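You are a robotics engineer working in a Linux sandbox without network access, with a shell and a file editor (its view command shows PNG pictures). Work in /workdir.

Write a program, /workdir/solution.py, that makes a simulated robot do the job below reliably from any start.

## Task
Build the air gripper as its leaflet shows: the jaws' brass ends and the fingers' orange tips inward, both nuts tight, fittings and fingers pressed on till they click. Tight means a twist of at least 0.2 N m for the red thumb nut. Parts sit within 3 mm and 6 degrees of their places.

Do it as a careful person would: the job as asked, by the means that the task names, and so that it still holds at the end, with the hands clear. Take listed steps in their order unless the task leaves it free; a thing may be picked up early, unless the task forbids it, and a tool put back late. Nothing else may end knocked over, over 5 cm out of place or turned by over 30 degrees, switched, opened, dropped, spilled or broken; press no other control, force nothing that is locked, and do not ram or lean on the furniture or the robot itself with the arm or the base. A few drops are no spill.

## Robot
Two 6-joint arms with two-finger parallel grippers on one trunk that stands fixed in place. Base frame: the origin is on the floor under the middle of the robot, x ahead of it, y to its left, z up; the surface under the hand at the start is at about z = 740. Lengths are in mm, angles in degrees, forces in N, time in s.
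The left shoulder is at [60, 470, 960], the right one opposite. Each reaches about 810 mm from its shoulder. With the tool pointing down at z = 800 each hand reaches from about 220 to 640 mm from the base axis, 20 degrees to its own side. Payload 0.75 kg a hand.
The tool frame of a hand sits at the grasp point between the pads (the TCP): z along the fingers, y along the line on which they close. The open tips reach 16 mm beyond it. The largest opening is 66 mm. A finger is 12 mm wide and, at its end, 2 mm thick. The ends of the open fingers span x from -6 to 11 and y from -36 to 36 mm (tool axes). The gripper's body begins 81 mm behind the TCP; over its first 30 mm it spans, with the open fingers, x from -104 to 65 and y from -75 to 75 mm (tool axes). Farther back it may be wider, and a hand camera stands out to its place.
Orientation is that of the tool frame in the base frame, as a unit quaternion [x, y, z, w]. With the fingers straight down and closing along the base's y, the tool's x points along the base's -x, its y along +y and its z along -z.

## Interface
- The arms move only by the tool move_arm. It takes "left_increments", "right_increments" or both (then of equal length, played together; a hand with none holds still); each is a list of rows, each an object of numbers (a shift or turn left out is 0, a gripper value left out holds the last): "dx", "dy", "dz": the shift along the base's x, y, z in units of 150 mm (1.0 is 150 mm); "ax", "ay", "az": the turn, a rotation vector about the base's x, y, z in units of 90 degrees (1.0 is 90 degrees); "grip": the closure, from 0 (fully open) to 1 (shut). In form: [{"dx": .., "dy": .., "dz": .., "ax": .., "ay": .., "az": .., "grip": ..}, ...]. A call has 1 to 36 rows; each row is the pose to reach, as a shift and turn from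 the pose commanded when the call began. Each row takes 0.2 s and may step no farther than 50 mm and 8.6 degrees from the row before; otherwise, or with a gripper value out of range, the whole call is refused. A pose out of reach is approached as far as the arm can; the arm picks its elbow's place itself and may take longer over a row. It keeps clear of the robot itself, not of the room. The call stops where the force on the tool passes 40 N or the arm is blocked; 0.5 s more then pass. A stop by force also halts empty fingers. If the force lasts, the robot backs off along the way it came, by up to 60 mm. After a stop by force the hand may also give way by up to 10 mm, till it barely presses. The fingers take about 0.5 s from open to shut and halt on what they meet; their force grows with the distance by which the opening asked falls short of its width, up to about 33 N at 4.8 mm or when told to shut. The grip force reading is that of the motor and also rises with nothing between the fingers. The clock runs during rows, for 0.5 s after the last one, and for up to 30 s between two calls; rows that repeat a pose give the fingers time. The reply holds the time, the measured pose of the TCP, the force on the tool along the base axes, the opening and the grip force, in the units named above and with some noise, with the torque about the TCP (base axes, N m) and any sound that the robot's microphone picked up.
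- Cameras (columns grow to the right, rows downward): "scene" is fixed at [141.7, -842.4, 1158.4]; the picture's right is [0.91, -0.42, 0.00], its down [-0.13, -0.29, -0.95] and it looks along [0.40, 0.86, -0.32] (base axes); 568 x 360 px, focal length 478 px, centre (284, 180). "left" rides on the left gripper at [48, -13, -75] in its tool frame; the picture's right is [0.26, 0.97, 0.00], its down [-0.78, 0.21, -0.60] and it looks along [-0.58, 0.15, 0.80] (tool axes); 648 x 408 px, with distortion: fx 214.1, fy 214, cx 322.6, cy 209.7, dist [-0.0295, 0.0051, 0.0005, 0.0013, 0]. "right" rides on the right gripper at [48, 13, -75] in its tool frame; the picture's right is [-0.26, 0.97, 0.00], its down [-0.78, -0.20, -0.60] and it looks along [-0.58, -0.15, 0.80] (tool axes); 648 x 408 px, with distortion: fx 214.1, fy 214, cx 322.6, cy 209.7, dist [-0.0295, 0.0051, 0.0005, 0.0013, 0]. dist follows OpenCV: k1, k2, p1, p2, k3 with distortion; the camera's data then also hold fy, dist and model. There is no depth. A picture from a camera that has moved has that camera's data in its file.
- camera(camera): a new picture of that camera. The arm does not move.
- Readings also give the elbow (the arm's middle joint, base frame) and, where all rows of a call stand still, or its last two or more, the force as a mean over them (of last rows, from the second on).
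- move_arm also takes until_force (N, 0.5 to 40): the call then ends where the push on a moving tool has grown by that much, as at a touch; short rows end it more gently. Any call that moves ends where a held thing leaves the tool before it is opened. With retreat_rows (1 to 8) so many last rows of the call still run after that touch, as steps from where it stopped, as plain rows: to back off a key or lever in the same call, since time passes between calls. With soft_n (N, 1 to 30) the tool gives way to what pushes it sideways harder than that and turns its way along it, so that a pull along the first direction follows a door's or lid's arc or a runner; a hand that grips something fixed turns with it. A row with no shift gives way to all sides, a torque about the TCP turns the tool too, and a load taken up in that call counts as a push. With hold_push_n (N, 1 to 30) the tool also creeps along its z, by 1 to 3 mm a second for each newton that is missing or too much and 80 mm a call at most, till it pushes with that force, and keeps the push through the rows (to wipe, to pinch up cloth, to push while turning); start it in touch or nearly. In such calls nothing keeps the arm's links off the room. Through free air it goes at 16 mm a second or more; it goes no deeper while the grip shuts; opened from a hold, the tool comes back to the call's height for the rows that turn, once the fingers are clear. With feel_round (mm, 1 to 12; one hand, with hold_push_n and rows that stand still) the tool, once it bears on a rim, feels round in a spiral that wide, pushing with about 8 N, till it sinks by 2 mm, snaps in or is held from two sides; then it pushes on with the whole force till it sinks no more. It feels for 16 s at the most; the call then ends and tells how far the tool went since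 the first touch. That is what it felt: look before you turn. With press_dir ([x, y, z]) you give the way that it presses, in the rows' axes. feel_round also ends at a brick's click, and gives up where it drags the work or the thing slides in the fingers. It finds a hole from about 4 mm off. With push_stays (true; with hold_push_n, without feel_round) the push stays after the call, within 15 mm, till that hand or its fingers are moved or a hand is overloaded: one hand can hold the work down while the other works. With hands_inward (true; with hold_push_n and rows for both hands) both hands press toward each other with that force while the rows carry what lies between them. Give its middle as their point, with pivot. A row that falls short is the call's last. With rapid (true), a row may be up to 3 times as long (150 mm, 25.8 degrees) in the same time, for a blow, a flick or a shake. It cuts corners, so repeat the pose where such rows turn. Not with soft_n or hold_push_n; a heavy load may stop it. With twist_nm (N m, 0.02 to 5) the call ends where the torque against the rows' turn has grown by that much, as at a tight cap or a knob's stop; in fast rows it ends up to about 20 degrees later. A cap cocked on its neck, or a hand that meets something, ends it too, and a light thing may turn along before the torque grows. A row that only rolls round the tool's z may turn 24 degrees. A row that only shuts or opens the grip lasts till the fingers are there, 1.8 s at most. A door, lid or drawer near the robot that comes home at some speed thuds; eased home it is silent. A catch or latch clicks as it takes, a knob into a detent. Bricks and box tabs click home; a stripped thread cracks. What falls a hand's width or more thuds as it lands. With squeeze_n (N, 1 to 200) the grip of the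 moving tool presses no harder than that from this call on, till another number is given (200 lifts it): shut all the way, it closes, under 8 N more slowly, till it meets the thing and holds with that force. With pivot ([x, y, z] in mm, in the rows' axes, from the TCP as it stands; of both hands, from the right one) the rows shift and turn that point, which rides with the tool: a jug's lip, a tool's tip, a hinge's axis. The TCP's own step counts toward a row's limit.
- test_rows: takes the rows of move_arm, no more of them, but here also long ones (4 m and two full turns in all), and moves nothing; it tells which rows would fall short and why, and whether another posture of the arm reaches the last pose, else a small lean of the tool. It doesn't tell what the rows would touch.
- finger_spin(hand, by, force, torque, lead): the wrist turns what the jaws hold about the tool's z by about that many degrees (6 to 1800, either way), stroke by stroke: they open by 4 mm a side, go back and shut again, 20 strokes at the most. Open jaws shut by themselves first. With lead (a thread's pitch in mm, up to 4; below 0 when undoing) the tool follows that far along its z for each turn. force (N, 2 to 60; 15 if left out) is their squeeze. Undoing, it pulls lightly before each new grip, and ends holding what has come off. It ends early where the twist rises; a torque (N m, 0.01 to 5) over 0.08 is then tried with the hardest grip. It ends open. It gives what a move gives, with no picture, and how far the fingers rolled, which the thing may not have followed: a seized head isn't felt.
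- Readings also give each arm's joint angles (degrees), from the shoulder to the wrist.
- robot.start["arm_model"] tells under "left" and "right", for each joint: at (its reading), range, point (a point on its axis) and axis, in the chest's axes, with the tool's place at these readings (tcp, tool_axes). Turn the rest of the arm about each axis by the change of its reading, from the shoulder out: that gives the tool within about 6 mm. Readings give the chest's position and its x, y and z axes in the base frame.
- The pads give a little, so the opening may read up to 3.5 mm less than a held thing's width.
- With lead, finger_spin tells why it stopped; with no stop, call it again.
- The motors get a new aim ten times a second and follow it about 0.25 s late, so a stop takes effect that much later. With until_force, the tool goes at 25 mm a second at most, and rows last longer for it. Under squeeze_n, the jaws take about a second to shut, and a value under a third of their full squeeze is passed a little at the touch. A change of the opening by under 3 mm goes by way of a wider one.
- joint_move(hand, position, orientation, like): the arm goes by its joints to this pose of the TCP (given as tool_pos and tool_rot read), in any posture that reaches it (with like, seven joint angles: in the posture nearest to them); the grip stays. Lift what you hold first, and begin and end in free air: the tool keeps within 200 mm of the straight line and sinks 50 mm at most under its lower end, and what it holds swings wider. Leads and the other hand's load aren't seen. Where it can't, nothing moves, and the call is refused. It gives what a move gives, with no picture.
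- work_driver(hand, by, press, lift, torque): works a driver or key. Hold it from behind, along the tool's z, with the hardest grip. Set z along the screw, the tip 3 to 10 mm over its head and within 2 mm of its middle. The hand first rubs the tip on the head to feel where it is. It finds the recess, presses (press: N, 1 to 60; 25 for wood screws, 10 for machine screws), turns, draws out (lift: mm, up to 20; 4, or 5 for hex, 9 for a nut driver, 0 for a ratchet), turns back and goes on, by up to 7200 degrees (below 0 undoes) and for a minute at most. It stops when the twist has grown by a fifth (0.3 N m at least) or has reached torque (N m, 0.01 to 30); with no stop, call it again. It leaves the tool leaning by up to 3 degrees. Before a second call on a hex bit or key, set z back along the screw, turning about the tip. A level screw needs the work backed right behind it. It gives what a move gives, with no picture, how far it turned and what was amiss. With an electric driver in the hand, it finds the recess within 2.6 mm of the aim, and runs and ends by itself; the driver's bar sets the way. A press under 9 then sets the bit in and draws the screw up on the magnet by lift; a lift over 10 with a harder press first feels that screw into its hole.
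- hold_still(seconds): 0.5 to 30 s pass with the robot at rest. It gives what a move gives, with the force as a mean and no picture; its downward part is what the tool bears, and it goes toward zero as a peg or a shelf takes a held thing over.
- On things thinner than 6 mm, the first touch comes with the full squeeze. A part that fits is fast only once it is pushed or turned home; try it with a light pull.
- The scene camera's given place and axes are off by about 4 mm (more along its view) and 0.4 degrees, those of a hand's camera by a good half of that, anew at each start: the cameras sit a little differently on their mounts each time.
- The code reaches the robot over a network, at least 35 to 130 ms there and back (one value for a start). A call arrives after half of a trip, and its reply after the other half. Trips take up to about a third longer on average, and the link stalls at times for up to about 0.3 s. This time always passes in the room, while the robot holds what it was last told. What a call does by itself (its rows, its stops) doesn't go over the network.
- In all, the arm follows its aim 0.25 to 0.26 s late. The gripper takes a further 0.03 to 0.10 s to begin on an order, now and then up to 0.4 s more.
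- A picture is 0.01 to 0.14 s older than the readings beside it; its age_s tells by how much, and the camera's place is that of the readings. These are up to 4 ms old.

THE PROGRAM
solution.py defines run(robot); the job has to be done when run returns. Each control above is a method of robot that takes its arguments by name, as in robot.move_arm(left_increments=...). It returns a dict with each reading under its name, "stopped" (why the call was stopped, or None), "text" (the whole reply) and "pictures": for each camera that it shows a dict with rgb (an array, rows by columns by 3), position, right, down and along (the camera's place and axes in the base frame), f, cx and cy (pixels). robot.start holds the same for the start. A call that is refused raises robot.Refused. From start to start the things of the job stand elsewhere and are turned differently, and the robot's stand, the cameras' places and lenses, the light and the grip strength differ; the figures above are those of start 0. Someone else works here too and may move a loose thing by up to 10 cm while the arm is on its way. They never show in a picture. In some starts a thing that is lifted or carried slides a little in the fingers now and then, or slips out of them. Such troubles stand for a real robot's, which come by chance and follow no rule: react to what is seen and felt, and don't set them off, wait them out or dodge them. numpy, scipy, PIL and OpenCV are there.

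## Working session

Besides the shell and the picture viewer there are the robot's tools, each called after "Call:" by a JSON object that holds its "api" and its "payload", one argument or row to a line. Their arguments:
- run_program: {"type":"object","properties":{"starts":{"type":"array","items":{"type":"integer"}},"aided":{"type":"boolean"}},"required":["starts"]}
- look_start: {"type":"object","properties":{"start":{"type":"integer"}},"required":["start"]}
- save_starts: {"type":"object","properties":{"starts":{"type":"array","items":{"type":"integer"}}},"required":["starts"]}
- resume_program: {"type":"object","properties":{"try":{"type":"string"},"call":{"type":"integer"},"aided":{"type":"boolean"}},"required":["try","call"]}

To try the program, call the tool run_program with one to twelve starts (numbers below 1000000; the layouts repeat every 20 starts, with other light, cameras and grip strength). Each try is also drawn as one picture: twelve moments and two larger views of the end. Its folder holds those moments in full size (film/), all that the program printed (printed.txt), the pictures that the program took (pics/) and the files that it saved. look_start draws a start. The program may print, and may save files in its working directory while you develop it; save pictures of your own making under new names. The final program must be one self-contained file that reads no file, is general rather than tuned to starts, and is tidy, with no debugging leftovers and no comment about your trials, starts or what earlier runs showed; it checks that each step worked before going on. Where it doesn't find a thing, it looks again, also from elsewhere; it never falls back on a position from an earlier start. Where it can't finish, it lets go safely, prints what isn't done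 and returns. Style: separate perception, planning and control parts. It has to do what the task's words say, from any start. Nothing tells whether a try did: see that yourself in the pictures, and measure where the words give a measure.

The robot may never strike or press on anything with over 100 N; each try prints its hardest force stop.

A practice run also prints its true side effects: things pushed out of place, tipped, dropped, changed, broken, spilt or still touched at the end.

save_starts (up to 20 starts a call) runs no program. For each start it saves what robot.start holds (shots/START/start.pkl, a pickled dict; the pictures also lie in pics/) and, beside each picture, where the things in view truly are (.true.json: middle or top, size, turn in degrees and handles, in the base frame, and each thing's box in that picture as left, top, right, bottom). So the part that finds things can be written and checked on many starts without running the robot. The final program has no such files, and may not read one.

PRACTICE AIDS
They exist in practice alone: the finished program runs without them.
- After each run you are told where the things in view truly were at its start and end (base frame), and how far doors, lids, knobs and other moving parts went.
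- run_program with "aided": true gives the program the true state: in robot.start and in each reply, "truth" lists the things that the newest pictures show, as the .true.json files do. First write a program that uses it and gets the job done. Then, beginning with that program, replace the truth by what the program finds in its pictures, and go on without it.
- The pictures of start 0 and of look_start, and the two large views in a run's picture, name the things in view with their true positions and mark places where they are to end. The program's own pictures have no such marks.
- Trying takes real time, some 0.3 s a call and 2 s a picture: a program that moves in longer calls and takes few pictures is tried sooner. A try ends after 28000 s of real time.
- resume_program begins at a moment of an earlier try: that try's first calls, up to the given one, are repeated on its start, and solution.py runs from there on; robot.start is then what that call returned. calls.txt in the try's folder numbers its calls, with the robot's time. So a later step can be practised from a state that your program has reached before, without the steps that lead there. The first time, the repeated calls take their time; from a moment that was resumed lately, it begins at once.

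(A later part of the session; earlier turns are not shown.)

```bash
cd /workdir && cat src/a_geometry.py src/b_shapes.py src/c_models.py
```

```text
"""Builds the air gripper of the leaflet with two arms, guided by the hand cameras.

The file has four parts: geometry, perception, planning and control.
Lengths are in mm, angles in degrees unless they are called radians, poses are 4 x 4 matrices.
"""
import functools
import itertools

import cv2
import numpy as np
from scipy import ndimage
from scipy.spatial import ConvexHull, cKDTree
from scipy.spatial.transform import Rotation

# ======================================================================================
# Geometry
# ======================================================================================

UP = np.array([0.0, 0.0, 1.0])
TABLE_Z = 740.0


def unit(v):
    v = np.asarray(v, float)
    return v / np.maximum(np.linalg.norm(v, axis=-1, keepdims=True), 1e-12)


def turn(vector):
    """Rotation matrix of a rotation vector in degrees."""
    return cv2.Rodrigues(np.radians(np.asarray(vector, float)))[0]


def turn_vector(matrix):
    return Rotation.from_matrix(matrix[:3, :3]).as_rotvec(degrees=True)


def pose(position=(0, 0, 0), rotation=None):
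    result = np.eye(4)
    result[:3, 3] = position
    if rotation is not None:
        result[:3, :3] = rotation
    return result


def upright(x, y, z, yaw=0.0):
    return pose((x, y, z), turn((0, 0, yaw)))


def inverse(frame):
    return pose(-frame[:3, :3].T @ frame[:3, 3], frame[:3, :3].T)


def apply(frame, points):
    return np.asarray(points, float) @ frame[:3, :3].T + frame[:3, 3]


def nudged(frame, step):
    """The pose shifted by step[:3] and turned about its own origin by step[3:], in outer axes."""
    return pose(frame[:3, 3] + step[:3], turn(step[3:]) @ frame[:3, :3])


def gap(goal, frame):
    """The step that nudges frame onto goal."""
    return np.r_[goal[:3, 3] - frame[:3, 3], turn_vector(goal[:3, :3] @ frame[:3, :3].T)]


def raised(frame, height):
    return pose(frame[:3, 3] + height * UP, frame[:3, :3])


def heading(vector):
    return float(np.degrees(np.arctan2(vector[1], vector[0])))


def yaw_of(frame):
    return heading(frame[:3, 0])


def tilt_of(frame):
    return float(np.degrees(np.arccos(np.clip(frame[2, 2], -1, 1))))


def wrap(angle, period=360.0):
    return (angle + period / 2) % period - period / 2


def cross_matrix(v):
    """Matrices that form the cross product with each of the vectors."""
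    x, y, z = np.moveaxis(np.asarray(v, float), -1, 0)
    o = np.zeros_like(x)
    return np.stack([np.stack(row, -1) for row in ((o, -z, y), (z, o, -x), (-y, x, o))], -2)


def carry_over(lever):
    """How a step about one origin shows as a step about another, at the lever from it."""
    matrix = np.eye(6)
    matrix[:3, 3:] = -np.radians(cross_matrix(lever))
    return matrix


def both_turned(rotation):
    return np.kron(np.eye(2), rotation)


def about(point, vector):
    """The motion that turns things about a point."""
    rotation = turn(vector)
    return pose(point - rotation @ point, rotation)


def angle_about(axis, start, end):
    return float(np.degrees(np.arctan2(np.cross(start, end) @ axis, start @ end - (start @ axis) * (end @ axis))))


class Linkage:
    """The six joints of an arm in its elbow-up posture, worked out from the pose of the tool."""

    def __init__(self, start, side):
        model = start["arm_model"][side]
        chest = pose(start["chest position"], np.transpose(start["chest axes"]))
        _, self.shoulder, _, elbow, _, wrist, _ = apply(chest, model["point"])
        self.upper_arm = np.linalg.norm(elbow - self.shoulder)
        self.forearm = np.linalg.norm(wrist - elbow)
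        self.hand = np.linalg.norm(apply(chest, model["tcp"]) - wrist)

    def wrist(self, tool):
        return tool[:3, 3] - self.hand * tool[:3, 2]

    def slack(self, tool):
        """How much farther the arm could stretch."""
        return self.upper_arm + self.forearm - np.linalg.norm(self.wrist(tool) - self.shoulder)

    def joints(self, tool):
        """A point on each joint's axis and the axes, from the shoulder out."""
        wrist = self.wrist(tool)
        line = unit(wrist - self.shoulder)
        span = self.upper_arm + self.forearm - max(self.slack(tool), 1.0)
        hinge = unit(np.cross(UP, line))
        along = (span ** 2 + self.upper_arm ** 2 - self.forearm ** 2) / (2 * span)
        elbow = self.shoulder + along * line + np.sqrt(max(self.upper_arm ** 2 - along ** 2, 0)) * np.cross(line, hinge)
        forearm = unit(wrist - elbow)
        points = np.array([self.shoulder, self.shoulder, elbow, wrist, wrist, wrist])
        return points, np.array([UP, hinge, hinge, forearm, unit(np.cross(forearm, tool[:3, 2])), tool[:3, 2]])

    def wrist_angles(self, tool):
        """Forearm roll, wrist pitch and wrist roll."""
        _, (_, _, hinge, forearm, pitch, roll) = self.joints(tool)
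        return angle_about(forearm, hinge, pitch), angle_about(pitch, forearm, roll), angle_about(roll, pitch, tool[:3, 1])

    def slopes(self, tool):
        """The tool's step for one degree of each joint, as columns."""
        points, axes = self.joints(tool)
        return np.c_[np.radians(np.cross(axes, tool[:3, 3] - points)), axes].T

    def bent(self, tool, angles):
        """The tool's pose after each joint has turned on by its angle."""
        for point, axis, angle in reversed(list(zip(*self.joints(tool), angles))):
            tool = about(point, axis * angle) @ tool
        return tool


# ======================================================================================
# Perception: shapes
# ======================================================================================

STUFFS = ("any", "mat", "grey", "black", "steel", "bright", "blue", "red", "orange", "gold", "dim")
EDGE_SPACING = 2.0


def rectangle(x0, x1, y0, y1):
    return np.array([(x0, y0), (x1, y0), (x1, y1), (x0, y1)], float)


def circle(radius, x=0.0, y=0.0, corners=24):
    angles = np.arange(corners) * 2 * np.pi / corners
    radius = radius * 2 / (1 + np.cos(np.pi / corners))
    return np.c_[x + radius * np.cos(angles), y + radius * np.sin(angles)]


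def at_height(outline, z):
    return np.c_[outline, np.full(len(outline), float(z))]


class Shape:
    """A rigid thing made of convex solids and flat markings, with sample points on its edges.

    An edge sample has two faces, each with a normal, a direction into the face and a stuff.
    """

    def __init__(self):
        self.solids = []
        self.rows = []
        self.table = None

    def add_edge(self, start, end, first, second, smooth=False):
        """first and second are (normal, a point inside the face, stuff)."""
        length = np.linalg.norm(end - start)
        count = max(1, int(round(length / EDGE_SPACING)))
        tangent = (end - start) / length
        faces = []
        for normal, inside, stuff in (first, second):
            inward = inside - start
            faces += [*normal, *unit(inward - (inward @ tangent) * tangent), STUFFS.index(stuff)]
        for k in range(count):
            point = start + (k + 0.5) / count * (end - start)
            self.rows.append([*point, *tangent, length / count, smooth, *faces])
        self.table = None

    def solid(self, lower, upper, side, top=None, edges=("upper", "side", "lower")):
        """The convex solid between two anticlockwise outlines in space."""
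        count = len(lower)
        caps = {"lower": (-UP, lower.mean(0), side), "upper": (UP, upper.mean(0), top or side)}
        walls = []
        for k in range(count):
            quad = np.array([lower[k], lower[(k + 1) % count], upper[(k + 1) % count], upper[k]])
            walls.append((unit(np.cross(quad[2] - quad[0], quad[3] - quad[1])), quad.mean(0), side))
        for k in range(count):
            for name, outline in (("lower", lower), ("upper", upper)):
                if name in edges:
                    self.add_edge(outline[k], outline[(k + 1) % count], caps[name], walls[k])
            if "side" in edges:
                self.add_edge(lower[k], upper[k], walls[k - 1], walls[k], smooth=count > 8)
        planes = np.array([[*normal, normal @ point] for normal, point, _ in [*walls, *caps.values()]])
        self.solids.append((planes, np.r_[lower, upper]))
        return self

    def prism(self, outline, z0, z1, side, top=None, **options):
        return self.solid(at_height(outline, z0), at_height(outline, z1), side, top, **options)

    def mark(self, outline, z, inside, outside):
        """The rim of a hole or a patch on a face that looks up."""
        points = at_height(outline, z)
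        middle = points.mean(0)
        for start, end in zip(points, np.roll(points, -1, 0)):
            self.add_edge(start, end, (UP, middle, inside), (UP, start + end - middle, outside))
        return self

    def include(self, other, place, edges=True):
        """Adds another shape at a pose; without edges it only hides what is behind it."""
        rotation = place[:3, :3]
        for planes, corners in other.solids:
            normals = planes[:, :3] @ rotation.T
            self.solids.append((np.c_[normals, planes[:, 3] + normals @ place[:3, 3]], apply(place, corners)))
        if edges:
            rows = np.array(other.rows)
            for first in (0, 3, 8, 11, 15, 18):
                rows[:, first:first + 3] = rows[:, first:first + 3] @ rotation.T
            rows[:, :3] += place[:3, 3]
            self.rows += rows.tolist()
            self.table = None
        return self

    def corners(self):
        return np.concatenate([corners for _, corners in self.solids])

    def hides(self, points, eye):
        """Which of the points lie behind a solid when seen from the eye."""
        rays = eye - points
        starts = points + 0.25 * unit(rays)
        hidden = np.zeros(len(points), bool)
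        for planes, _ in self.solids:
            outside = starts @ planes[:, :3].T - planes[:, 3] + 0.03
            slope = rays @ planes[:, :3].T
            with np.errstate(divide="ignore", invalid="ignore"):
                crossing = -outside / slope
            enter = np.where(slope < 0, crossing, 0).max(1).clip(0)
            leave = np.where(slope >= 0, crossing, 1).min(1)
            hidden |= enter < leave
        return hidden

    def facing(self, eye):
        """Edge samples that show from the eye: index, direction into the near face and the two stuffs.

        The second stuff is negative where it is the background, which should differ from the first.
        """
        if self.table is None:
            self.table = np.array(self.rows)
        table = self.table
        rays = unit(eye - table[:, :3])
        first, second = (rays * table[:, 8:11]).sum(1), (rays * table[:, 15:18]).sum(1)
        smooth = table[:, 7] > 0
        shown = np.where(smooth, first * second < 0, np.maximum(first, second) > 0.08)
        index = np.flatnonzero(shown)
        index = index[~self.hides(table[index, :3], eye)]
        swap = (second > first)[index]
        near = np.where(swap[:, None], table[index, 15:22], table[index, 8:15])
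        far = np.where(swap, table[index, 14], table[index, 21])
        outline = np.minimum(first, second)[index] < 0.08
        across = unit(np.cross(table[index, 3:6], rays[index]))
        sign = np.where(smooth[index], -(across * near[:, :3]).sum(1), (across * near[:, 3:6]).sum(1))
        stuff = near[:, 6].astype(int)
        return index, across * np.sign(sign)[:, None], stuff, np.where(outline, -stuff, far).astype(int)


# ======================================================================================
# Perception: the robot's fingers and the things of the job
# ======================================================================================

OPEN_WIDTH = 66.0
TIP_Z = 16.0
PAD_X = 2.7
FINGER_BLADE = np.array([(7.9, 0, 16), (-1.8, 0, 16), (7.9, 2, 16), (-1.8, 2, 16), (-20.6, 5.2, -35.8),
                         (-20.6, 25, -35.8), (19.4, 27, -40.8), (20.5, 5, -43.5), (-20, 6, -64)])
FINGER_KNUCKLE = np.array([(x, y, z) for x, z in ((20, -41), (26, -46), (28.5, -53), (29, -67), (-20, -64))
                           for y in (5, 29)])


def both_fingers(points, width):
    """Points of one finger, given from its pad outward, on both fingers in the tool's frame."""
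    return [(np.asarray(points, float) + (0, width / 2, 0)) * (1, side, 1) for side in (1, -1)]


def finger_outline(width):
    """The edges of the fingertips that stand out against the table."""
    shape = Shape()
    corners = [(7.2, 0, 16), (-1.8, 0, 16), (-20.6, 5.2, -35.8), (7.9, 2, 16), (19.4, 27, -40.8), (5, 6, -15)]
    for side, (front, back, heel, crest, knee, inside) in zip((1, -1), both_fingers(corners, width)):
        inward = np.array([0.0, -side, 0.0])
        for start, end, first, last, normal in ((front, back, 0.1, 0.9, inward), (back, heel, 0.04, 1.0, inward),
                                                (crest, knee, 0.03, 0.6, unit((1, 0, 0.2)))):
            shape.add_edge(start + first * (end - start), start + last * (end - start),
                           (normal, inside, "black"), (-normal, inside, "black"))
    return shape


def turned_piece(shape, radius, z0, z1, side, top=None, top_radius=None, at=(0, 0), **options):
    """Adds a round solid, conical if it has another radius at its top."""
    lower, upper = circle(radius, *at), circle(top_radius or radius, *at)
    return shape.solid(at_height(lower, z0), at_height(upper, z1), side, top, **options)


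# Places on the body. Its frame lies on the table under the bore, with y along the row of studs.
PORTS = [(-43.0, side * 25.0, 40.0) for side in (-1, 1)]
SENSOR_HOLES = [(0.0, side * 82.0, 44.0) for side in (-1, 1)]
STUD_Y, STUD_TOP = 54.0, 86.0
BLOCK_TOP = 56.0
GUIDE_HEIGHT, COVER_HEIGHT = 16.0, 5.0
BOARD_TOP, REST_TOP = 16.0, 12.0


def body_shape():
    shape = Shape().prism(rectangle(-59.7, 59.7, -84.7, 84.7), 0, 8, "steel", "bright", edges=("upper",))
    shape.prism(rectangle(-23.85, 23.85, -65.85, 65.85), 20, BLOCK_TOP, "black", "dim")
    shape.prism(rectangle(-55.7, -23.85, -43.85, 43.85), 20, 40, "black", "dim")
    shape.mark(circle(14.9), BLOCK_TOP, "bright", "dim")
    for side, port, hole in zip((-1, 1), PORTS, SENSOR_HOLES):
        shape.prism(rectangle(-10.85, 10.85, *sorted((side * 65.85, side * 91.8))), 20, 44, "black", "dim")
        for x, y, z in (port, hole):
            shape.mark(circle(5.85, x, y), z, "bright", "dim")
        stud = (0, side * STUD_Y)
        turned_piece(shape, 3.9, BLOCK_TOP, STUD_TOP - 2, "steel", at=stud, edges=("side",))
        turned_piece(shape, 3.9, STUD_TOP - 2, STUD_TOP, "steel", "bright", 3.0, at=stud, edges=("upper",))
    return shape


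def slotted_plate(height, slot, side, top, slot_inside):
    """The guide or the cover: the frame around the slot hides things, the slot doesn't."""
    shape = Shape().prism(rectangle(-23.9, 23.9, -65.9, 65.9), 0, height, side, top)
    shape.solids.clear()
    (x, y), far = slot, 65.9
    for bar in ((-23.9, -x, -far, far), (x, 23.9, -far, far), (-x, x, y, far), (-x, x, -far, -y)):
        shape.prism(rectangle(*bar), 0, height, side, edges=())
    shape.mark(rectangle(-x, x, -y, y), height, slot_inside, top)
    for end in (-1, 1):
        shape.mark(circle(4.8, 0, end * STUD_Y), height, "any", top)
    return shape


def board_shape():
    return Shape().prism(rectangle(-89.9, 89.9, -79.9, 79.9), 0, BOARD_TOP, "steel", "grey", edges=("upper",))


def leaflet_shape():
    """The lower part of the leaning card. Its frame lies under the front edge, with x toward its back."""
    lower, upper = rectangle(0, 3, -210, 210), rectangle(140, 143, -210, 210)
    shape = Shape().solid(at_height(lower, 0), at_height(upper, 200), "bright", edges=())
    left, right, rise = np.array([0, 210.0, 0]), np.array([0, -210.0, 0]), np.array([70.0, 0, 100])
    face = (unit((-1, 0, 0.7)), rise, "bright")
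    shape.add_edge(left, right, face, (UP, -rise * (1, 0, 0), "mat"))
    for corner in (left, right):
        shape.add_edge(corner, corner + rise, face, (-face[0], rise, "bright"))
    return shape


def jaw_shape():
    """Its frame lies under the post, with y toward the brass end."""
    shape = Shape().prism(rectangle(-7.95, 7.95, -10, 10), 0, 10.9, "steel", "bright")
    shape.prism(rectangle(-7.9, 7.9, 10, 16), 0, 10.9, "gold")
    return shape.prism(rectangle(-5.85, 5.85, -5.85, 5.85), 10.9, 30.8, "steel", "bright", edges=("side", "upper"))


def finger_shape():
    """Its frame lies under the socket, with y toward the orange tip."""
    shape = Shape().prism(rectangle(-9.15, 9.15, -9.25, 9.25), 0, 51.7, "black")
    shape.prism(rectangle(-9.2, 9.2, 9.25, 15.5), 36.3, 51.8, "orange", edges=())
    outline = rectangle(-9.2, 9.2, 9.25, 20.5)
    tip = Shape().prism(outline, 36.3, 51.8, "orange")
    tip.rows = [row for row in tip.rows if row[1] < 20.4 or abs(row[0]) > 5]
    return shape.include(tip, np.eye(4))


def nut_shape():
    shape = turned_piece(Shape(), 7.1, 0, 16.5, "red")
    return turned_piece(shape, 12.6, 16.5, 26.8, "red").mark(circle(4.3), 26.8, "any", "red")


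def piston_shape():
    shape = turned_piece(Shape(), 12.9, 0, 2.5, "steel", edges=())
    turned_piece(shape, 13.0, 2.5, 6.5, "black", edges=("side", "lower"))
    turned_piece(shape, 12.8, 6.5, 9.0, "bright")
    turned_piece(shape, 5.9, 9.0, 29.5, "gold", edges=("side", "lower"))
    return turned_piece(shape, 5.9, 29.5, 35, "gold", top_radius=3.3, edges=("side", "upper"))


def sensor_shape():
    shape = turned_piece(Shape(), 4.45, 0, 24.5, "steel", edges=("side", "lower"))
    return turned_piece(shape, 6.45, 24.5, 43.7, "gold")


def fitting_shape():
    shape = turned_piece(Shape(), 4.45, 0, 11, "steel", edges=("side", "lower"))
    turned_piece(shape, 7.0, 11, 28.8, "steel", edges=("side",))
    return turned_piece(shape, 6.95, 28.8, 31.9, "blue").mark(circle(2.9), 31.9, "any", "blue")


class Kind:
    """A sort of thing.

    keys are patches by which it is noticed: stuff, place on the thing and size. turns are the turns
    about its own z that leave it as it was; a round thing has all of them.
    """

    def __init__(self, name, shape, keys, turns=(0,), fixed=False, level=0.0):
        self.name, self.shape, self.keys, self.fixed, self.level = name, shape, keys, fixed, level
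        self.round = turns is None
        self.turns = tuple(range(-180, 180, 15)) if self.round else turns
        self.corners = shape.corners()
        low, high = self.corners.min(0), self.corners.max(0)
        self.middle, self.radius, self.height = (low + high) / 2, np.linalg.norm(high - low) / 2, high[2]


KINDS = {kind.name: kind for kind in (
    Kind("body", body_shape(), [("black", (0, 0, BLOCK_TOP), (48, 132))], fixed=True),
    Kind("board", board_shape(), [("grey", (0, 0, BOARD_TOP), (180, 160))], fixed=True),
    Kind("leaflet", leaflet_shape(), []),
    Kind("guide", slotted_plate(GUIDE_HEIGHT, (8.66, 34.6), "steel", "grey", "steel"),
         [("grey", (0, 0, GUIDE_HEIGHT), (48, 132))], turns=(0, 180)),
    Kind("cover", slotted_plate(COVER_HEIGHT, (7.7, 32.1), "blue", "blue", "any"),
         [("blue", (0, 0, COVER_HEIGHT), (48, 132))], turns=(0, 180), level=REST_TOP),
    Kind("finger", finger_shape(), [("orange", (0, 15, 46), (14, 14))]),
    Kind("nut", nut_shape(), [("red", (0, 0, 22), (24, 24))], turns=None),
    Kind("sensor", sensor_shape(), [("gold", (0, 0, 36), (14, 14))], turns=None),
    Kind("fitting", fitting_shape(), [("blue", (0, 0, 31), (12, 12))], turns=None),
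    Kind("piston", piston_shape(), [("gold", (0, 0, 24), (14, 14))], turns=None),
    Kind("jaw", jaw_shape(), [("gold", (0, 13, 7), (10, 10)), ("grey", (0, 0, 28), (12, 12))]),
)}
PAIRS = ("fitting", "sensor", "jaw", "nut", "finger")
NESTS = {"fitting": [(-60, 0, 5), (0, 0, 5)], "nut": [(-60, -55, 16), (0, -55, 16)],
         "sensor": [(-60, 55, 4), (0, 55, 4)], "piston": [(60, 0, 16)]}
```

```bash
cd /workdir && cat src/d_vision.py src/e_filter.py
```

```text
# ======================================================================================
# Perception: pictures and fitting
# ======================================================================================

MAT_COLOUR = np.array([100.0, 130.0, 105.0])


def soft(value, threshold, width):
    """A soft step from 0 to 1 where the value passes the threshold."""
    return np.clip(0.5 + (value - threshold) / (2 * width), 0, 1)


def sample(image, pixels, interpolation=cv2.INTER_LINEAR):
    flat = np.ascontiguousarray(pixels, np.float32).reshape(-1, pixels.shape[-2], 2)
    values = cv2.remap(image, flat, None, interpolation, borderMode=cv2.BORDER_REPLICATE)
    return values.reshape(pixels.shape[:-1] + image.shape[2:])


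def told_pose(shot):
    return pose(shot["position"], Rotation.from_matrix(np.c_[shot["right"], shot["down"], shot["along"]]).as_matrix())


class Picture:
    """A picture with its lens, its colours balanced on the green mat and sorted into stuffs."""

    def __init__(self, shot):
        self.focal = np.array([shot["f"], shot.get("fy", shot["f"])], float)
        self.centre = np.array([shot["cx"], shot["cy"]], float) - 0.5
        self.distortion = np.array(shot.get("dist", np.zeros(5)), float)
        self.rgb = self.balanced(np.asarray(shot["rgb"], np.float32))
        self.size = np.array(self.rgb.shape[1::-1])
        self.free = np.ones(self.rgb.shape[:2], np.uint8)
        self.stuffs = self.sorted_colours()
        self.slopes = {}

    @staticmethod
    def balanced(rgb):
        logs = np.log(cv2.blur(rgb, (5, 5))[::3, ::3].reshape(-1, 3) + 4)
        colour = np.c_[logs[:, 0] - logs[:, 1], logs[:, 2] - logs[:, 1]]
        green = (colour.sum(1) < -0.24) & (np.abs(colour[:, 0] - colour[:, 1]) < 0.55) & (logs[:, 1] > 3.9)
        if green.sum() < 100:
            return rgb
        green &= np.abs(colour - np.median(colour[green], 0)).max(1) < 0.1
        return rgb * (MAT_COLOUR / (np.exp(np.median(logs[green], 0)) - 4)).astype(np.float32)

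    def sorted_colours(self):
        logs = np.log(cv2.GaussianBlur(self.rgb, (0, 0), 0.6) + 6)
        redness, warmth = logs[..., 0] - logs[..., 1], logs[..., 0] - logs[..., 2]
        light = logs.mean(2) - np.log(MAT_COLOUR + 6).mean()
        plain = soft(-np.abs(warmth), -0.5, 0.15) * soft(-redness, -0.35, 0.1)
        maps = {
            "any": np.ones_like(light),
            "mat": plain * soft(-redness, 0.13, 0.05),
            "grey": plain * soft(redness, -0.13, 0.05) * soft(light, -0.75, 0.2),
            "black": plain * soft(-light, 0.3, 0.2) * np.maximum(soft(redness, -0.17, 0.05), soft(-light, 0.9, 0.2)),
            "steel": plain,
            "bright": plain * soft(redness, -0.15, 0.06) * soft(light, -0.45, 0.25),
            "blue": soft(-warmth, 0.5, 0.15),
            "red": soft(redness, 0.6, 0.15) * soft(redness - 0.62 * warmth, 0.0, 0.1),
            "orange": soft(warmth, 0.8, 0.2) * soft(redness - 0.22 * warmth, 0, 0.08) * soft(0.6 * warmth - redness, 0, 0.1),
            "gold": soft(warmth, 0.55, 0.2) * soft(0.29 * warmth - redness, 0, 0.08),
            "dim": soft(-light, 0.1, 0.4),
        }
        return np.stack([maps[name] for name in STUFFS]).astype(np.float32)

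    def stuff(self, name):
        return self.stuffs[STUFFS.index(name)] * self.free

    def project(self, points):
        """Pixels of points in the camera's frame."""
        flat = points[..., :2] / np.maximum(points[..., 2:], 1.0)
        k1, k2, p1, p2, _ = self.distortion
        x, y = flat[..., 0], flat[..., 1]
        r2 = np.minimum(x * x + y * y, 5.0)
        grow = 1 + k1 * r2 + k2 * r2 * r2
        bent = np.stack([x * grow + 2 * p1 * x * y + p2 * (r2 + 2 * x * x),
                         y * grow + p1 * (r2 + 2 * y * y) + 2 * p2 * x * y], -1)
        return bent * self.focal + self.centre

    def pixel_slopes(self, points):
        """How the pixels move with the points, (n, 2, 3)."""
        base = self.project(points)
        return np.stack([(self.project(points + 0.01 * axis) - base) / 0.01 for axis in np.eye(3)], -1)

    def rays(self, pixels):
        lens = np.array([[self.focal[0], 0, self.centre[0]], [0, self.focal[1], self.centre[1]], [0, 0, 1]])
        flat = cv2.undistortPoints(np.asarray(pixels, float).reshape(-1, 1, 2), lens, self.distortion)[:, 0]
        return np.c_[flat, np.ones(len(flat))]

    def on_level(self, camera, pixels, z):
        """Where the rays of the pixels meet the level z."""
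        rays = self.rays(pixels) @ camera[:3, :3].T
        return camera[:3, 3] + rays * ((z - camera[2, 3]) / np.minimum(rays[:, 2], -1e-3))[:, None]

    def cover(self, hulls, margin):
        """Marks the convex hulls of point sets in the camera's frame as not to be looked at."""
        for points in hulls:
            hull = cv2.convexHull(np.round(self.project(points)).astype(np.int32))
            cv2.fillConvexPoly(self.free, hull, 0)
            cv2.polylines(self.free, [hull], True, 0, 2 * margin)

    def is_free(self, pixels):
        inside = ((pixels > 3) & (pixels < self.size - 4)).all(-1)
        spots = np.clip(np.round(pixels).astype(int), 0, self.size - 1)
        return inside & (self.free[spots[..., 1], spots[..., 0]] > 0)

    def likeness(self, stuffs, pixels):
        """How well the pixels (m, n, 2) look like the n stuffs; a negative stuff means any other."""
        spots = np.clip(np.round(pixels).astype(int), 0, self.size - 1)
        value = self.stuffs[np.abs(stuffs), spots[..., 1], spots[..., 0]]
        telling = ~np.isin(-stuffs, (STUFFS.index("steel"), STUFFS.index("dim")))
        return np.where(stuffs >= 0, 0.1 + 0.9 * value, 1 - 0.7 * value * telling)

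    def sides_agree(self, edges, pixels, offsets):
        inner, outer = (np.max([self.likeness(stuffs, pixels + sign * offset * edges.normal) for offset in offsets], 0)
                        for sign, stuffs in ((-1, edges.inner), (1, edges.outer)))
        return inner * outer

    def edge_strength(self, edges, pixels, blur):
        """Coarse evidence, from 0 to 1, for the edges at the pixels (m, n, 2)."""
        if blur not in self.slopes:
            smooth = cv2.GaussianBlur(self.rgb, (0, 0), blur)
            scale = blur / (smooth.mean(2, keepdims=True) + 30)
            dy, dx = (np.gradient(smooth, axis=axis) * scale for axis in (0, 1))
            self.slopes[blur] = np.dstack([(dx * dx).sum(2), 2 * (dx * dy).sum(2), (dy * dy).sum(2)])
        nx, ny = edges.normal[..., 0], edges.normal[..., 1]
        slope = np.sqrt((sample(self.slopes[blur], pixels) * np.stack([nx * nx, nx * ny, ny * ny], -1)).sum(-1).clip(0))
        return slope / (slope + 0.12) * self.sides_agree(edges, pixels, [1.8 + 0.45 * blur])

    def edge_peaks(self, edges, reach):
        """Offsets along each edge's normal, within reach, at which there is an edge, and their scores."""
        steps = np.arange(-reach - 1.5, reach + 1.51, 0.5)
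        lines = edges.pixel + steps[:, None, None] * edges.normal
        along = edges.normal[:, ::-1] * (1, -1)
        profile = sum(sample(self.rgb, lines + shift * along, cv2.INTER_CUBIC) for shift in (-0.8, 0, 0.8)) / 3
        slope = np.linalg.norm(ndimage.gaussian_filter1d(profile, 1.1, axis=0, order=1), axis=-1) * 2
        before, here, after = slope[1:-3], slope[2:-2], slope[3:-1]
        peak = (here > before) & (here >= after)
        offsets = steps[2:-2, None] + np.where(peak, 0.25 * (before - after) / np.minimum(before + after - 2 * here, -1e-6), 0)
        contrast = here / (profile[2:-2].mean(-1) + 30)
        scores = contrast ** 2 / (contrast ** 2 + 0.07 ** 2) * (0.6 + 0.4 * contrast / (contrast + 0.3))
        return offsets, scores * peak * self.sides_agree(edges, lines[2:-2], (1.6, 2.8)) * self.is_free(lines[2:-2])


class Edges:
    """The edge samples of a shape that a picture should show, for a pose of the shape in the camera's frame."""

    def __init__(self, picture, shape, seen_at, screens=(), most=700):
        eye = inverse(seen_at)[:3, 3]
        index, inward, inner, outer = shape.facing(eye)
        table = shape.table[index]
        points = apply(seen_at, table[:, :3])
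        keep = picture.is_free(picture.project(points)) & (points[:, 2] > 20)
        for other, other_at in screens:
            back = inverse(other_at)
            keep[keep] = ~other.hides(apply(back, points[keep]), back[:3, 3])
        self.share = keep.sum() / max(len(keep), 1)
        keep = np.flatnonzero(keep)
        stride = len(keep) // most + 1
        keep = keep[::stride]
        self.local, self.inner, self.outer = table[keep, :3], inner[keep], outer[keep]
        points = points[keep]
        slopes = picture.pixel_slopes(points) @ seen_at[:3, :3]
        along = np.einsum("nij,nj->ni", slopes, table[keep, 3:6])
        normal = unit(along[:, ::-1] * (1, -1))
        into = (np.einsum("nij,nj->ni", slopes, inward[keep]) * normal).sum(1)
        self.normal = normal * np.where(into > 0, -1, 1)[:, None]
        self.pixel = picture.project(points)
        self.weight = np.minimum(np.linalg.norm(along, axis=1) * table[keep, 6] * stride / 3, 1)
        crease = (self.outer >= 0) & ((table[keep, 8:11] * table[keep, 15:18]).sum(1) < 0.9)
        self.weight *= np.where(crease, 0.5, 1.0)

    def __len__(self):
        return len(self.local)

    def motion(self, picture, seen_at):
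        """How far each edge lies from its first place, along its normal, and how that grows with a step."""
        points = apply(seen_at, self.local)
        slope = np.einsum("ni,nij->nj", self.normal, picture.pixel_slopes(points))
        lever = np.radians(np.cross(points - seen_at[:3, 3], slope))
        return ((picture.project(points) - self.pixel) * self.normal).sum(1), np.c_[slope, lever]


def search(picture, shape, seen_at, covariance, screens=(), most=2000):
    """The score and the pose, among those that the covariance allows, at which the edges are best met."""
    edges = Edges(picture, shape, seen_at, screens, most=220)
    if len(edges) < 6:
        return 0.0, seen_at
    root = np.linalg.cholesky(covariance + 1e-6 * np.eye(6))
    motion = edges.motion(picture, seen_at)[1] @ root
    values, vectors = np.linalg.eigh(motion.T @ motion / len(edges))
    pixels_per_sigma = np.sqrt(2 * values.clip(1e-9))
    apart = 1.5
    while np.prod(2 * (2.6 * pixels_per_sigma // apart) + 1) > most:
        apart *= 1.15
    counts = 2.6 * pixels_per_sigma // apart
    grid = np.array(list(itertools.product(*(np.arange(-n, n + 1) for n in counts)))) * apart / pixels_per_sigma
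    grid = grid[(grid ** 2).sum(1) < 10]
    directions = root @ vectors
    steps = grid @ directions.T
    rotations = Rotation.from_rotvec(steps[:, 3:], degrees=True).as_matrix() @ seen_at[:3, :3]
    pixels = picture.project(edges.local @ rotations.transpose(0, 2, 1) + (seen_at[:3, 3] + steps[:, :3])[:, None])
    blur = 1.1 * 1.5 ** round(np.log(apart / 1.5) / np.log(1.5))
    strength = np.where(picture.is_free(pixels), picture.edge_strength(edges, pixels, blur), 0.12)
    scores = strength @ edges.weight / (edges.weight.sum() + 2) * (1 - 0.012 * (grid ** 2).sum(1))
    best = nudged(seen_at, steps[scores.argmax()])
    if apart < 2:
        return scores.max(), best
    narrow = directions * np.minimum(0.45 * apart / pixels_per_sigma, 1)
    return search(picture, shape, best, narrow @ narrow.T, screens, most)


class Match:
    """A shape's pose in the camera's frame, refined from a start on the picture's edges under a prior.

    support is the share of the expected edges that were found, share is how much of the shape is in view.
    """

    def __init__(self, picture, shape, prior, covariance, start, screens=(), reaches=(3, 2, 1.5), noise=0.8):
        self.pose, self.support, self.expected, self.share = start, 0.0, 0.0, 0.0
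        stiffness = np.linalg.inv(covariance + 1e-6 * np.eye(6))
        for reach in reaches:
            edges = Edges(picture, shape, self.pose, screens)
            if len(edges) < 6:
                self.support = 0.0
                return
            offsets, scores = picture.edge_peaks(edges, reach)
            for width in (0.7 * reach, 0.5 * reach, 0.4 * reach):
                moved, rows = edges.motion(picture, self.pose)
                merits = scores * np.exp(-0.5 * ((offsets - moved) / width) ** 2)
                chosen = merits.argmax(0), np.arange(len(edges))
                weight = merits[chosen] * edges.weight
                self.information = (rows.T * weight) @ rows / noise ** 2
                pull = rows.T @ (weight * (offsets[chosen] - moved)) / noise ** 2
                step = np.linalg.solve(self.information + stiffness, pull + stiffness @ gap(prior, self.pose))
                self.pose = nudged(self.pose, step)
            self.pull = pull - self.information @ step
            self.expected, self.share = edges.weight.sum(), edges.share
            self.support = weight.sum() / (self.expected + 1)
        self.covariance = np.linalg.inv(self.information + stiffness)
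        self.floor = self.model_error(picture, apply(self.pose, edges.local), weight + 1e-6)

    def model_error(self, picture, points, weight):
        """The covariance of what blur and the shape's own errors add, however many edges are seen."""
        middle = weight @ points / weight.sum()
        radius = np.sqrt(weight @ ((points - middle) ** 2).sum(1) / weight.sum()) + 1
        distance = np.linalg.norm(middle)
        error = 0.1 + 0.15 * distance / picture.focal[0]
        floor = np.zeros((6, 6))
        floor[:3, :3] = error ** 2 * (np.eye(3) + np.outer(middle, middle) / radius ** 2)
        floor[3:, 3:] = (0.3 + np.degrees(1.5 * error / radius)) ** 2 * np.eye(3)
        carry = carry_over(self.pose[:3, 3] - middle)
        return carry @ floor @ carry.T


# ======================================================================================
# Perception: one Kalman filter for the errors of the arms and the poses of the things
# ======================================================================================

STATE_SIZE = 150


class Linked:
    """A pose that depends on the filter's state, with the slope of its step against that state."""

    def __init__(self, frame, slope=None):
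        self.pose = frame
        self.slope = np.zeros((6, STATE_SIZE)) if slope is None else slope

    def __matmul__(self, other):
        frame = self.pose @ other.pose
        carried = carry_over(frame[:3, 3] - self.pose[:3, 3]) @ self.slope
        return Linked(frame, carried + both_turned(self.pose[:3, :3]) @ other.slope)

    def seen_from(self, viewer):
        carried = carry_over(self.pose[:3, 3] - viewer.pose[:3, 3]) @ viewer.slope
        return Linked(inverse(viewer.pose) @ self.pose, both_turned(viewer.pose[:3, :3].T) @ (self.slope - carried))


def spread_matrix(sigmas, rotation=np.eye(3)):
    """The covariance of a step whose parts have these sigmas along the axes of the rotation."""
    root = both_turned(rotation) * np.asarray(sigmas, float)
    return root @ root.T


class Unknown:
    """A piece of the filter's state: a pose or a row of numbers."""

    def __init__(self, value, span):
        self.value, self.span = value, span

    def shift(self, step):
        self.value = nudged(self.value, step) if self.value.ndim == 2 else self.value + step

    def linked(self):
        return Linked(self.value, np.eye(STATE_SIZE)[self.span])


class Filter:
    def __init__(self):
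        self.covariance = np.zeros((STATE_SIZE, STATE_SIZE))
        self.unknowns = []

    def add(self, value, sigmas):
        first = self.unknowns[-1].span.stop if self.unknowns else 0
        self.unknowns.append(Unknown(value, slice(first, first + len(sigmas))))
        self.loosen(self.unknowns[-1], np.diag(np.square(sigmas)))
        return self.unknowns[-1]

    def loosen(self, unknown, covariance):
        self.covariance[unknown.span, unknown.span] += covariance

    def assign(self, unknown, linked, covariance):
        """Makes a pose of the state equal to a linked pose, give or take the covariance."""
        unknown.value = linked.pose
        rows = linked.slope @ self.covariance
        own = rows @ linked.slope.T
        self.covariance[unknown.span] = rows
        self.covariance[:, unknown.span] = rows.T
        self.covariance[unknown.span, unknown.span] = own + covariance

    def fade(self, unknown, kept, sigmas):
        """Keeps a share of some numbers and lets the rest of them be new."""
        unknown.value = kept * unknown.value
        self.covariance[unknown.span] *= kept
        self.covariance[:, unknown.span] *= kept
        self.loosen(unknown, (1 - kept ** 2) * np.diag(np.square(sigmas)))

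    def spread(self, linked):
        return linked.slope @ self.covariance @ linked.slope.T

    def update(self, linked, information, pull, floor):
        """Takes in a measurement of the linked pose's step, given in information form plus a noise floor."""
        shared = self.covariance @ linked.slope.T
        gain = shared @ np.linalg.inv(np.eye(6) + information @ (linked.slope @ shared + floor))
        change = gain @ pull
        self.covariance -= gain @ information @ shared.T
        self.covariance = (self.covariance + self.covariance.T) / 2
        for unknown in self.unknowns:
            unknown.shift(change[unknown.span])


class Hand:
    """Where a hand and its camera truly are for a pose that the motors read."""

    DRIFT = (0.7, 0.7, 0.7, 0.25, 0.25, 0.25)

    def __init__(self, start, side, estimator):
        self.side, self.filter = side, estimator
        self.linkage = Linkage(start, side)
        self.read = read_pose(start, side)
        self.width = start[f"{side}_grip_width"]
        self.told_mount = inverse(self.read) @ told_pose(start["pictures"][side])
        self.mount = estimator.add(self.told_mount, (2.5, 2.5, 3.0, 0.25, 0.25, 0.25))
        self.joints = estimator.add(np.zeros(6), (1.0, 1.0, 1.5, 2.0, 2.5, 2.5))
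        self.base = estimator.add(np.zeros(3), (2.0, 2.0, 3.0))
        self.drift = estimator.add(np.zeros(6), self.DRIFT)
        self.calibrations = 0

    def move_to(self, read):
        """The error that the joints' offsets don't explain changes with the way travelled."""
        step = gap(read, self.read)
        way = np.linalg.norm(step[:3]) / 300 + np.linalg.norm(step[3:]) / 70
        self.filter.fade(self.drift, np.exp(-way), self.DRIFT)
        self.read = read

    def true_for(self, read):
        return nudged(self.linkage.bent(read, self.joints.value), self.drift.value + np.r_[self.base.value, 0, 0, 0])

    def read_for(self, true):
        read = true
        for _ in range(4):
            read = nudged(read, gap(true, self.true_for(read)))
        return read

    def tool(self):
        linked = Linked(self.true_for(self.read))
        linked.slope[:, self.joints.span] = self.linkage.slopes(self.read)
        linked.slope[:3, self.base.span] = np.eye(3)
        linked.slope[:, self.drift.span] = np.eye(6)
        return linked

    def camera(self):
        return self.tool() @ self.mount.linked()


def read_pose(reply, side):
    return pose(reply[f"{side}_tool_pos"], Rotation.from_quat(reply[f"{side}_tool_rot"]).as_matrix())
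```

```bash
cd /workdir && cat src/f_world.py src/h_control.py
```

```text
# ======================================================================================
# Perception: the things on the table
# ======================================================================================

GOOD_SUPPORT = 0.3
MAP_CELL = 2.0
MAP_X, MAP_Y = np.arange(230, 830, MAP_CELL), np.arange(-480, 330, MAP_CELL)


class Thing:
    """One thing. Its place is in the base frame, or in the tool's frame while a hand holds it."""

    def __init__(self, kind, estimator):
        self.kind = kind
        self.place = estimator.add(np.eye(4), np.zeros(6))
        self.holder = None
        self.known = False
        self.seat = None
        self.staged = False
        self.misses = 0
        self.support = 0.0

    def linked(self):
        return self.holder.tool() @ self.place.linked() if self.holder else self.place.linked()

    @property
    def pose(self):
        return self.linked().pose if self.holder else self.place.value

    def slack(self, scale=1.0):
        """How it may have shifted unnoticed."""
        if self.holder:
            return spread_matrix(scale * np.array([1.0, 0.3, 1.5, 1.5, 3.0, 0.0 if self.kind.round else 1.5]))
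        swivel = 0.0 if self.kind.round else 40 / self.kind.radius
        return spread_matrix(scale * np.array([1.2, 1.2, 0.1, 0.02, 0.02, swivel]))


class View:
    """A picture of a hand's camera, without what the hand's own fingers hide."""

    def __init__(self, shot, hand):
        self.hand, self.picture = hand, Picture(shot)
        hand.move_to(told_pose(shot) @ inverse(hand.told_mount))
        self.seen = set()

    def mask_fingers(self):
        to_camera = inverse(self.hand.mount.value)
        hulls = [apply(to_camera, points) for hull in (FINGER_BLADE, FINGER_KNUCKLE)
                 for points in both_fingers(hull, self.hand.width)]
        self.picture.cover(hulls, 2)

    def from_above(self, image, z):
        """The image as it lies on the level z."""
        grid = np.stack(np.broadcast_arrays(MAP_X[:, None], MAP_Y[None, :], z), -1)
        points = apply(inverse(self.hand.camera().pose), grid)
        pixels = self.picture.project(points)
        usable = self.picture.is_free(pixels) & (points[..., 2] > 0.45 * np.linalg.norm(points, axis=-1))
        return sample(image, pixels) * usable


def patches(top_view, size, count):
    """The places, with their yaws, where a map holds patches of that size."""
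    width, length = size
    reach = int(0.5 * np.hypot(width, length) / MAP_CELL) + 6
    x, y = np.meshgrid(*[np.arange(-reach, reach + 1) * MAP_CELL] * 2, indexing="ij")
    yaws = np.arange(-90, 90, 360 / reach) if max(size) > 40 else np.zeros(1)
    responses = []
    for yaw in np.radians(yaws):
        outside = np.maximum(np.abs(x * np.cos(yaw) + y * np.sin(yaw)) - width / 2,
                             np.abs(y * np.cos(yaw) - x * np.sin(yaw)) - length / 2)
        inside, ring = outside <= 0, (outside > 3) & (outside < 11)
        kernel = (inside / inside.sum() - 0.8 * ring / ring.sum()).astype(np.float32)
        responses.append(cv2.filter2D(top_view.astype(np.float32), -1, kernel, borderType=cv2.BORDER_CONSTANT))
    best, turned = np.max(responses, 0), np.argmax(responses, 0)
    peaks = np.argwhere((best == ndimage.maximum_filter(best, max(7, int(min(size) / MAP_CELL)))) & (best > 0.12))
    peaks = sorted(peaks, key=lambda peak: -best[tuple(peak)])[:count]
    return [(MAP_X[i], MAP_Y[j], yaws[turned[i, j]]) for i, j in peaks]


class World:
    """What is known of the hands and the things, kept up to date from pictures."""

    def __init__(self, start):
        self.filter = Filter()
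        self.hands = {side: Hand(start, side, self.filter) for side in ("left", "right")}
        self.things = [Thing(kind, self.filter) for name, kind in KINDS.items() for _ in range(1 + (name in PAIRS))]

    def all(self, name):
        return [thing for thing in self.things if thing.kind.name == name]

    def one(self, name):
        return self.all(name)[0]

    def known(self, *but):
        return [thing for thing in self.things if thing.known and thing not in but]

    def take_in(self, shot, side):
        """Updates everything that a picture shows, and returns the view."""
        view = View(shot, self.hands[side])
        self.calibrate(view)
        view.mask_fingers()
        for thing in sorted(self.known(), key=lambda thing: thing.holder is None):
            if thing.holder in (None, view.hand):
                self.observe(view, thing)
        return view

    def calibrate(self, view):
        """Finds how the camera sits on its mount from the edges of the open fingers."""
        hand = view.hand
        if hand.calibrations >= 6 or hand.width < 25 or any(thing.holder is hand for thing in self.things):
            return
        seen, shape = Linked(np.eye(4)).seen_from(hand.mount.linked()), finger_outline(hand.width)
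        covariance = self.filter.spread(seen) + spread_matrix((0.5, 0.5, 0.5, 0.05, 0.05, 0.05))
        start = search(view.picture, shape, seen.pose, covariance, most=4000)[1]
        match = Match(view.picture, shape, seen.pose, covariance, start, noise=0.5)
        if match.support > 0.45:
            self.absorb(seen, match)
            hand.calibrations += 1

    def absorb(self, seen, match):
        step = gap(match.pose, seen.pose)
        self.filter.update(seen, match.information, match.pull + match.information @ step,
                           match.floor + np.diag(np.square(0.05 * step)))

    def screens(self, camera, kind, place, *but):
        """The other things that may stand between the camera and a thing of that kind, in the camera's frame."""
        back = inverse(camera)
        middle = apply(back @ place, kind.middle)
        found = []
        for other in self.known(*but):
            at = back @ other.pose
            centre = apply(at, other.kind.middle)
            share = np.clip(centre @ middle / (middle @ middle), 0, 1)
            if np.linalg.norm(centre - share * middle) < other.kind.radius + kind.radius:
                found.append((other.kind.shape, at))
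        return found

    def match(self, view, thing, scale):
        """Fits a thing near where it is believed to be; returns its linked pose in the camera too."""
        camera = view.hand.camera()
        seen = thing.linked().seen_from(camera)
        axes = thing.holder.tool().pose[:3, :3] if thing.holder else np.eye(3)
        into_camera = both_turned(camera.pose[:3, :3].T @ axes)
        covariance = self.filter.spread(seen) + into_camera @ thing.slack(scale) @ into_camera.T
        screens = self.screens(camera.pose, thing.kind, thing.pose, thing)
        start = search(view.picture, thing.kind.shape, seen.pose, covariance, screens)[1]
        return seen, Match(view.picture, thing.kind.shape, seen.pose, covariance, start, screens)

    def observe(self, view, thing, scale=1.0):
        """Looks for a thing where it should be and learns from it. Tells whether it was there."""
        seen, match = self.match(view, thing, scale)
        if match.support < GOOD_SUPPORT:
            thing.misses += match.share > 0.6 and match.expected > 25
            return False
        step = gap(match.pose, seen.pose)
        if step @ np.linalg.solve(self.filter.spread(seen) + match.covariance + match.floor, step) > 12:
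            if thing.kind.fixed:
                self.filter.loosen(view.hand.drift, spread_matrix(Hand.DRIFT))
            else:
                self.filter.loosen(thing.place, thing.slack(scale))
        self.absorb(seen, match)
        thing.misses, thing.support = 0, match.support
        view.seen.add(thing)
        return True

    def take_up(self, thing, hand, spin, point, grasp):
        """The pads have closed on a point of the thing: they centre it and square it to themselves."""
        ideal = inverse(grasp) @ pose(point)
        pinch = (thing.linked() @ Linked(upright(0, 0, 0, spin) @ pose(point))).seen_from(hand.tool())
        kept = np.array([1.0, 0, 1, 0, 1, 0])
        pinch = Linked(nudged(ideal, kept * gap(pinch.pose, ideal)), kept[:, None] * pinch.slope)
        held = pinch @ Linked(pose(-point))
        carry = carry_over(held.pose[:3, 3] - pinch.pose[:3, 3])
        self.filter.assign(thing.place, held, carry @ spread_matrix((0.4, 0.4, 0.5, 1.5, 1.5, 1.0)) @ carry.T)
        thing.holder, thing.misses = hand, 0

    def put_down(self, thing, place, shift, tilt=0.05):
        """The thing has been let go and should rest at the pose, give or take a level shift."""
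        swivel = 0.0 if thing.kind.round else 30 * shift / thing.kind.radius
        thing.holder, thing.misses = None, 0
        self.filter.assign(thing.place, Linked(place), spread_matrix((shift, shift, 0.2, tilt, tilt, swivel)))

    def unexplained(self, view):
        """A mask of the picture without the known things, except for the board that others stand on."""
        mask = np.ones(view.picture.free.shape, np.float32)
        back = inverse(view.hand.camera().pose)
        for thing in self.known(self.one("board")):
            for _, corners in thing.kind.shape.solids:
                points = apply(back @ thing.pose, corners)
                if points[:, 2].min() > 5:
                    hull = cv2.convexHull(np.round(view.picture.project(points)).astype(np.int32))
                    cv2.fillConvexPoly(mask, hull, 0)
                    cv2.polylines(mask, [hull], True, 0, 3)
        return mask

    def guesses(self, view, kind):
        """Groups of poses, one group for each patch of the picture that might belong to such a thing."""
        mask = self.unexplained(view)
        for stuff, spot, size in kind.keys:
            top_view = view.from_above(view.picture.stuff(stuff) * mask, TABLE_Z + kind.level + spot[2])
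            for x, y, yaw in patches(top_view, size, 3 if max(size) > 40 else 5):
                if max(size) > 40:
                    yaws = [yaw, yaw + 180][:3 - len(kind.turns)]
                else:
                    yaws = [0] if kind.round else range(0, 360, 20)
                yield [upright(x, y, TABLE_Z + kind.level + spot[2], yaw) @ pose(np.negative(spot)) for yaw in yaws]

    def trial(self, view, kind, places):
        """The best match among some rough poses, as (support, pose in the base frame)."""
        camera = view.hand.camera()
        shift, swivel = 2.5 + 0.04 * kind.radius, 0.0 if kind.round else 4.0 if kind.radius > 40 else 6.0
        rough = spread_matrix((shift, shift, 0.5, 0.1, 0.1, swivel), camera.pose[:3, :3].T)
        screens = self.screens(camera.pose, kind, places[0])
        starts = []
        for place in places:
            seen = Linked(place).seen_from(camera)
            covariance = self.filter.spread(seen)
            keep_depth = np.outer(*[np.r_[unit(seen.pose[:3, 3]), 0, 0, 0]] * 2)
            keep_depth[3:, 3:] = np.eye(3)
            covariance = rough + keep_depth @ covariance @ keep_depth
            starts.append((*search(view.picture, kind.shape, seen.pose, covariance, screens, 700), covariance))
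        starts.sort(key=lambda start: -start[0])
        matches = [Match(view.picture, kind.shape, start, covariance, start, screens) for _, start, covariance in starts[:3]]
        best = max(matches, key=lambda match: match.support)
        return best.support * (best.share > 0.45), best

    def find(self, view, name):
        """Looks all over the picture for the things of a kind whose places aren't known."""
        missing = [thing for thing in self.all(name) if not thing.known]
        if not missing:
            return
        kind = KINDS[name]
        trials = [(*self.trial(view, kind, places), places) for places in self.guesses(view, kind)]
        camera = view.hand.camera().pose
        for support, match, places in sorted(trials, key=lambda trial: -trial[0]):
            if not missing or support < GOOD_SUPPORT + 0.05:
                break
            place = camera @ match.pose
            if any(np.linalg.norm(place[:2, 3] - other.pose[:2, 3]) < 12 for other in self.known()):
                continue
            self.admit(view, missing.pop(0), match, places[0][2, 3])

    def admit(self, view, thing, match, level):
        """Enters a thing that was just found, standing on the given level."""
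        camera = view.hand.camera().pose
        place = camera @ match.pose
        eye, ray = camera[:3, 3], place[:3, 3] - camera[:3, 3]
        place = upright(*(eye + ray * (level - eye[2]) / ray[2]), yaw_of(place))
        swivel = 0.0 if thing.kind.round else 15.0
        self.filter.assign(thing.place, Linked(place), spread_matrix((30, 30, 0.2, 0.05, 0.05, swivel)))
        self.absorb(thing.linked().seen_from(view.hand.camera()), match)
        thing.known, thing.misses = True, 0
        thing.known = self.observe(view, thing)

    def find_leaflet(self, view):
        """Looks for the leaflet behind the body."""
        leaflet, body = self.one("leaflet"), self.one("body")
        if leaflet.known or not body.known:
            return
        camera = view.hand.camera().pose
        covariance = spread_matrix((18, 18, 0.5, 0.1, 0.1, 2), camera[:3, :3].T)
        matches = []
        for x, y in itertools.product((120, 180, 240), (-60, 0, 60, 120)):
            place = body.pose @ pose((x, y, 0))
            screens = self.screens(camera, leaflet.kind, place)
            start = search(view.picture, leaflet.kind.shape, inverse(camera) @ place, covariance, screens, 600)[1]
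            matches.append(Match(view.picture, leaflet.kind.shape, start, covariance, start, screens))
        best = max(matches, key=lambda match: match.support * match.expected)
        if best.support > 0.5:
            self.admit(view, leaflet, best, TABLE_Z)

    def fill_nests(self, view):
        """Enters the small parts at their nests in the board, which is turned so that their colours agree."""
        board = self.one("board")
        nests = [(KINDS[name], nest) for name, places in NESTS.items() for nest in places]

        def agreement(place):
            back = inverse(view.hand.camera().pose) @ place
            pixels = view.picture.project(apply(back, [np.add(nest, kind.keys[0][1]) for kind, nest in nests]))
            return sum(sample(cv2.blur(view.picture.stuff(kind.keys[0][0]), (7, 7)), pixel[None])[0]
                       for (kind, _), pixel in zip(nests, pixels))

        half_turn = upright(0, 0, 0, 180)
        if agreement(board.pose @ half_turn) > agreement(board.pose):
            self.filter.assign(board.place, board.linked() @ Linked(half_turn), np.zeros((6, 6)))
        for name, places in NESTS.items():
            for thing, nest in zip(self.all(name), places):
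                self.filter.assign(thing.place, board.linked() @ Linked(pose(nest)), spread_matrix((0.5, 0.5, 0.3, 0.3, 0.3, 0)))
                thing.known = True
        for name in NESTS:
            for thing in self.all(name):
                self.observe(view, thing)


# ======================================================================================
# Control: one arm
# ======================================================================================

ROW_UNITS = np.array([150.0, 150, 150, 90, 90, 90])
ROW_KEYS = ("dx", "dy", "dz", "ax", "ay", "az")
MOST_ROWS = 34


class Arm:
    """Moves a hand to true poses.

    The joints have friction, so the tool only follows its orders closely while it sinks slowly. aim is
    the reading at which such a descent would end for the present order; it is set anew after each one.
    """

    def __init__(self, robot, hand):
        self.robot, self.hand, self.side = robot, hand, hand.side
        self.aim = hand.read
        self.reply = robot.start
        self.opening = OPEN_WIDTH

    @property
    def tool(self):
        return self.hand.true_for(self.hand.read)

    @property
    def force(self):
        return np.array(self.reply[f"{self.side}_ft_force"])

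    def heard(self, reply):
        self.reply = reply
        self.hand.move_to(read_pose(reply, self.side))
        self.hand.width = reply[f"{self.side}_grip_width"]
        return reply

    def play(self, aims, opening=None, **options):
        """Runs through the aims, in as many calls as it takes. Tells whether nothing stopped it."""
        if opening is not None:
            self.opening = float(np.clip(opening, 0, OPEN_WIDTH))
        aims = list(aims)
        while aims:
            steps = [gap(aim, self.aim) for aim in aims[:MOST_ROWS]]
            steps = list(itertools.takewhile(lambda step: np.linalg.norm(step[3:]) < 165, steps))
            rows = [dict(zip(ROW_KEYS, (step / ROW_UNITS).tolist()), grip=1 - self.opening / OPEN_WIDTH) for step in steps]
            reply = self.heard(self.robot.move_arm(**{f"{self.side}_increments": rows}, **options))
            self.aim = aims[len(rows) - 1]
            del aims[:len(rows)]
            if reply["stopped"]:
                self.aim = self.hand.read
                return False
        return True

    def follow(self, tools, opening=None, **options):
        """Runs through true poses."""
        aims, last = [], self.aim
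        for tool in tools:
            aim = self.hand.read_for(tool)
            step = gap(aim, last)
            count = int(max(np.linalg.norm(step[:3]) / 48, np.linalg.norm(step[3:]) / 8.4)) + 1
            aims += [nudged(last, step * (k + 1) / count) for k in range(count)]
            last = aim
        return self.play(aims, opening, **options)

    def glide(self, tool, pace=4.0, opening=None, **options):
        """Goes straight to a true pose, by about pace mm a row."""
        step = gap(self.hand.read_for(tool), self.aim)
        count = int(max(np.linalg.norm(step[:3]) / pace, np.linalg.norm(step[3:]) / min(0.5 * pace, 8))) + 1
        return self.play([nudged(self.aim, step * (k + 1) / count) for k in range(count)], opening, **options)

    def sink(self, tool, pace=4.0, opening=None):
        """Comes down to a true pose through free air and takes the reading there as its aim."""
        before = self.hand.read[2, 3]
        free = self.glide(tool, pace, opening)
        self.settle(sank=self.hand.read[2, 3] < before - 1)
        return free

    def settle(self, sank=True):
        height = self.hand.read[2, 3] if sank else self.aim[2, 3]
        self.aim = pose((*self.hand.read[:2, 3], height), self.hand.read[:3, :3])

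    def travel(self, room, goal, hulls, opening=None):
        start = self.hand.true_for(self.aim)
        free = self.follow(way(self.hand.linkage, room, hulls, start, goal), opening)
        self.settle()
        return free

    def lift(self, height, pace=9.0, opening=None):
        """Rises by about the height; the order goes farther, as the joints' friction turns round."""
        top = within_reach(self.hand.linkage, raised(self.hand.true_for(self.aim), height + 16), 3.0)
        return self.glide(top, pace, opening)

    def set_opening(self, opening, **options):
        return self.play([self.aim], opening, **options)
```

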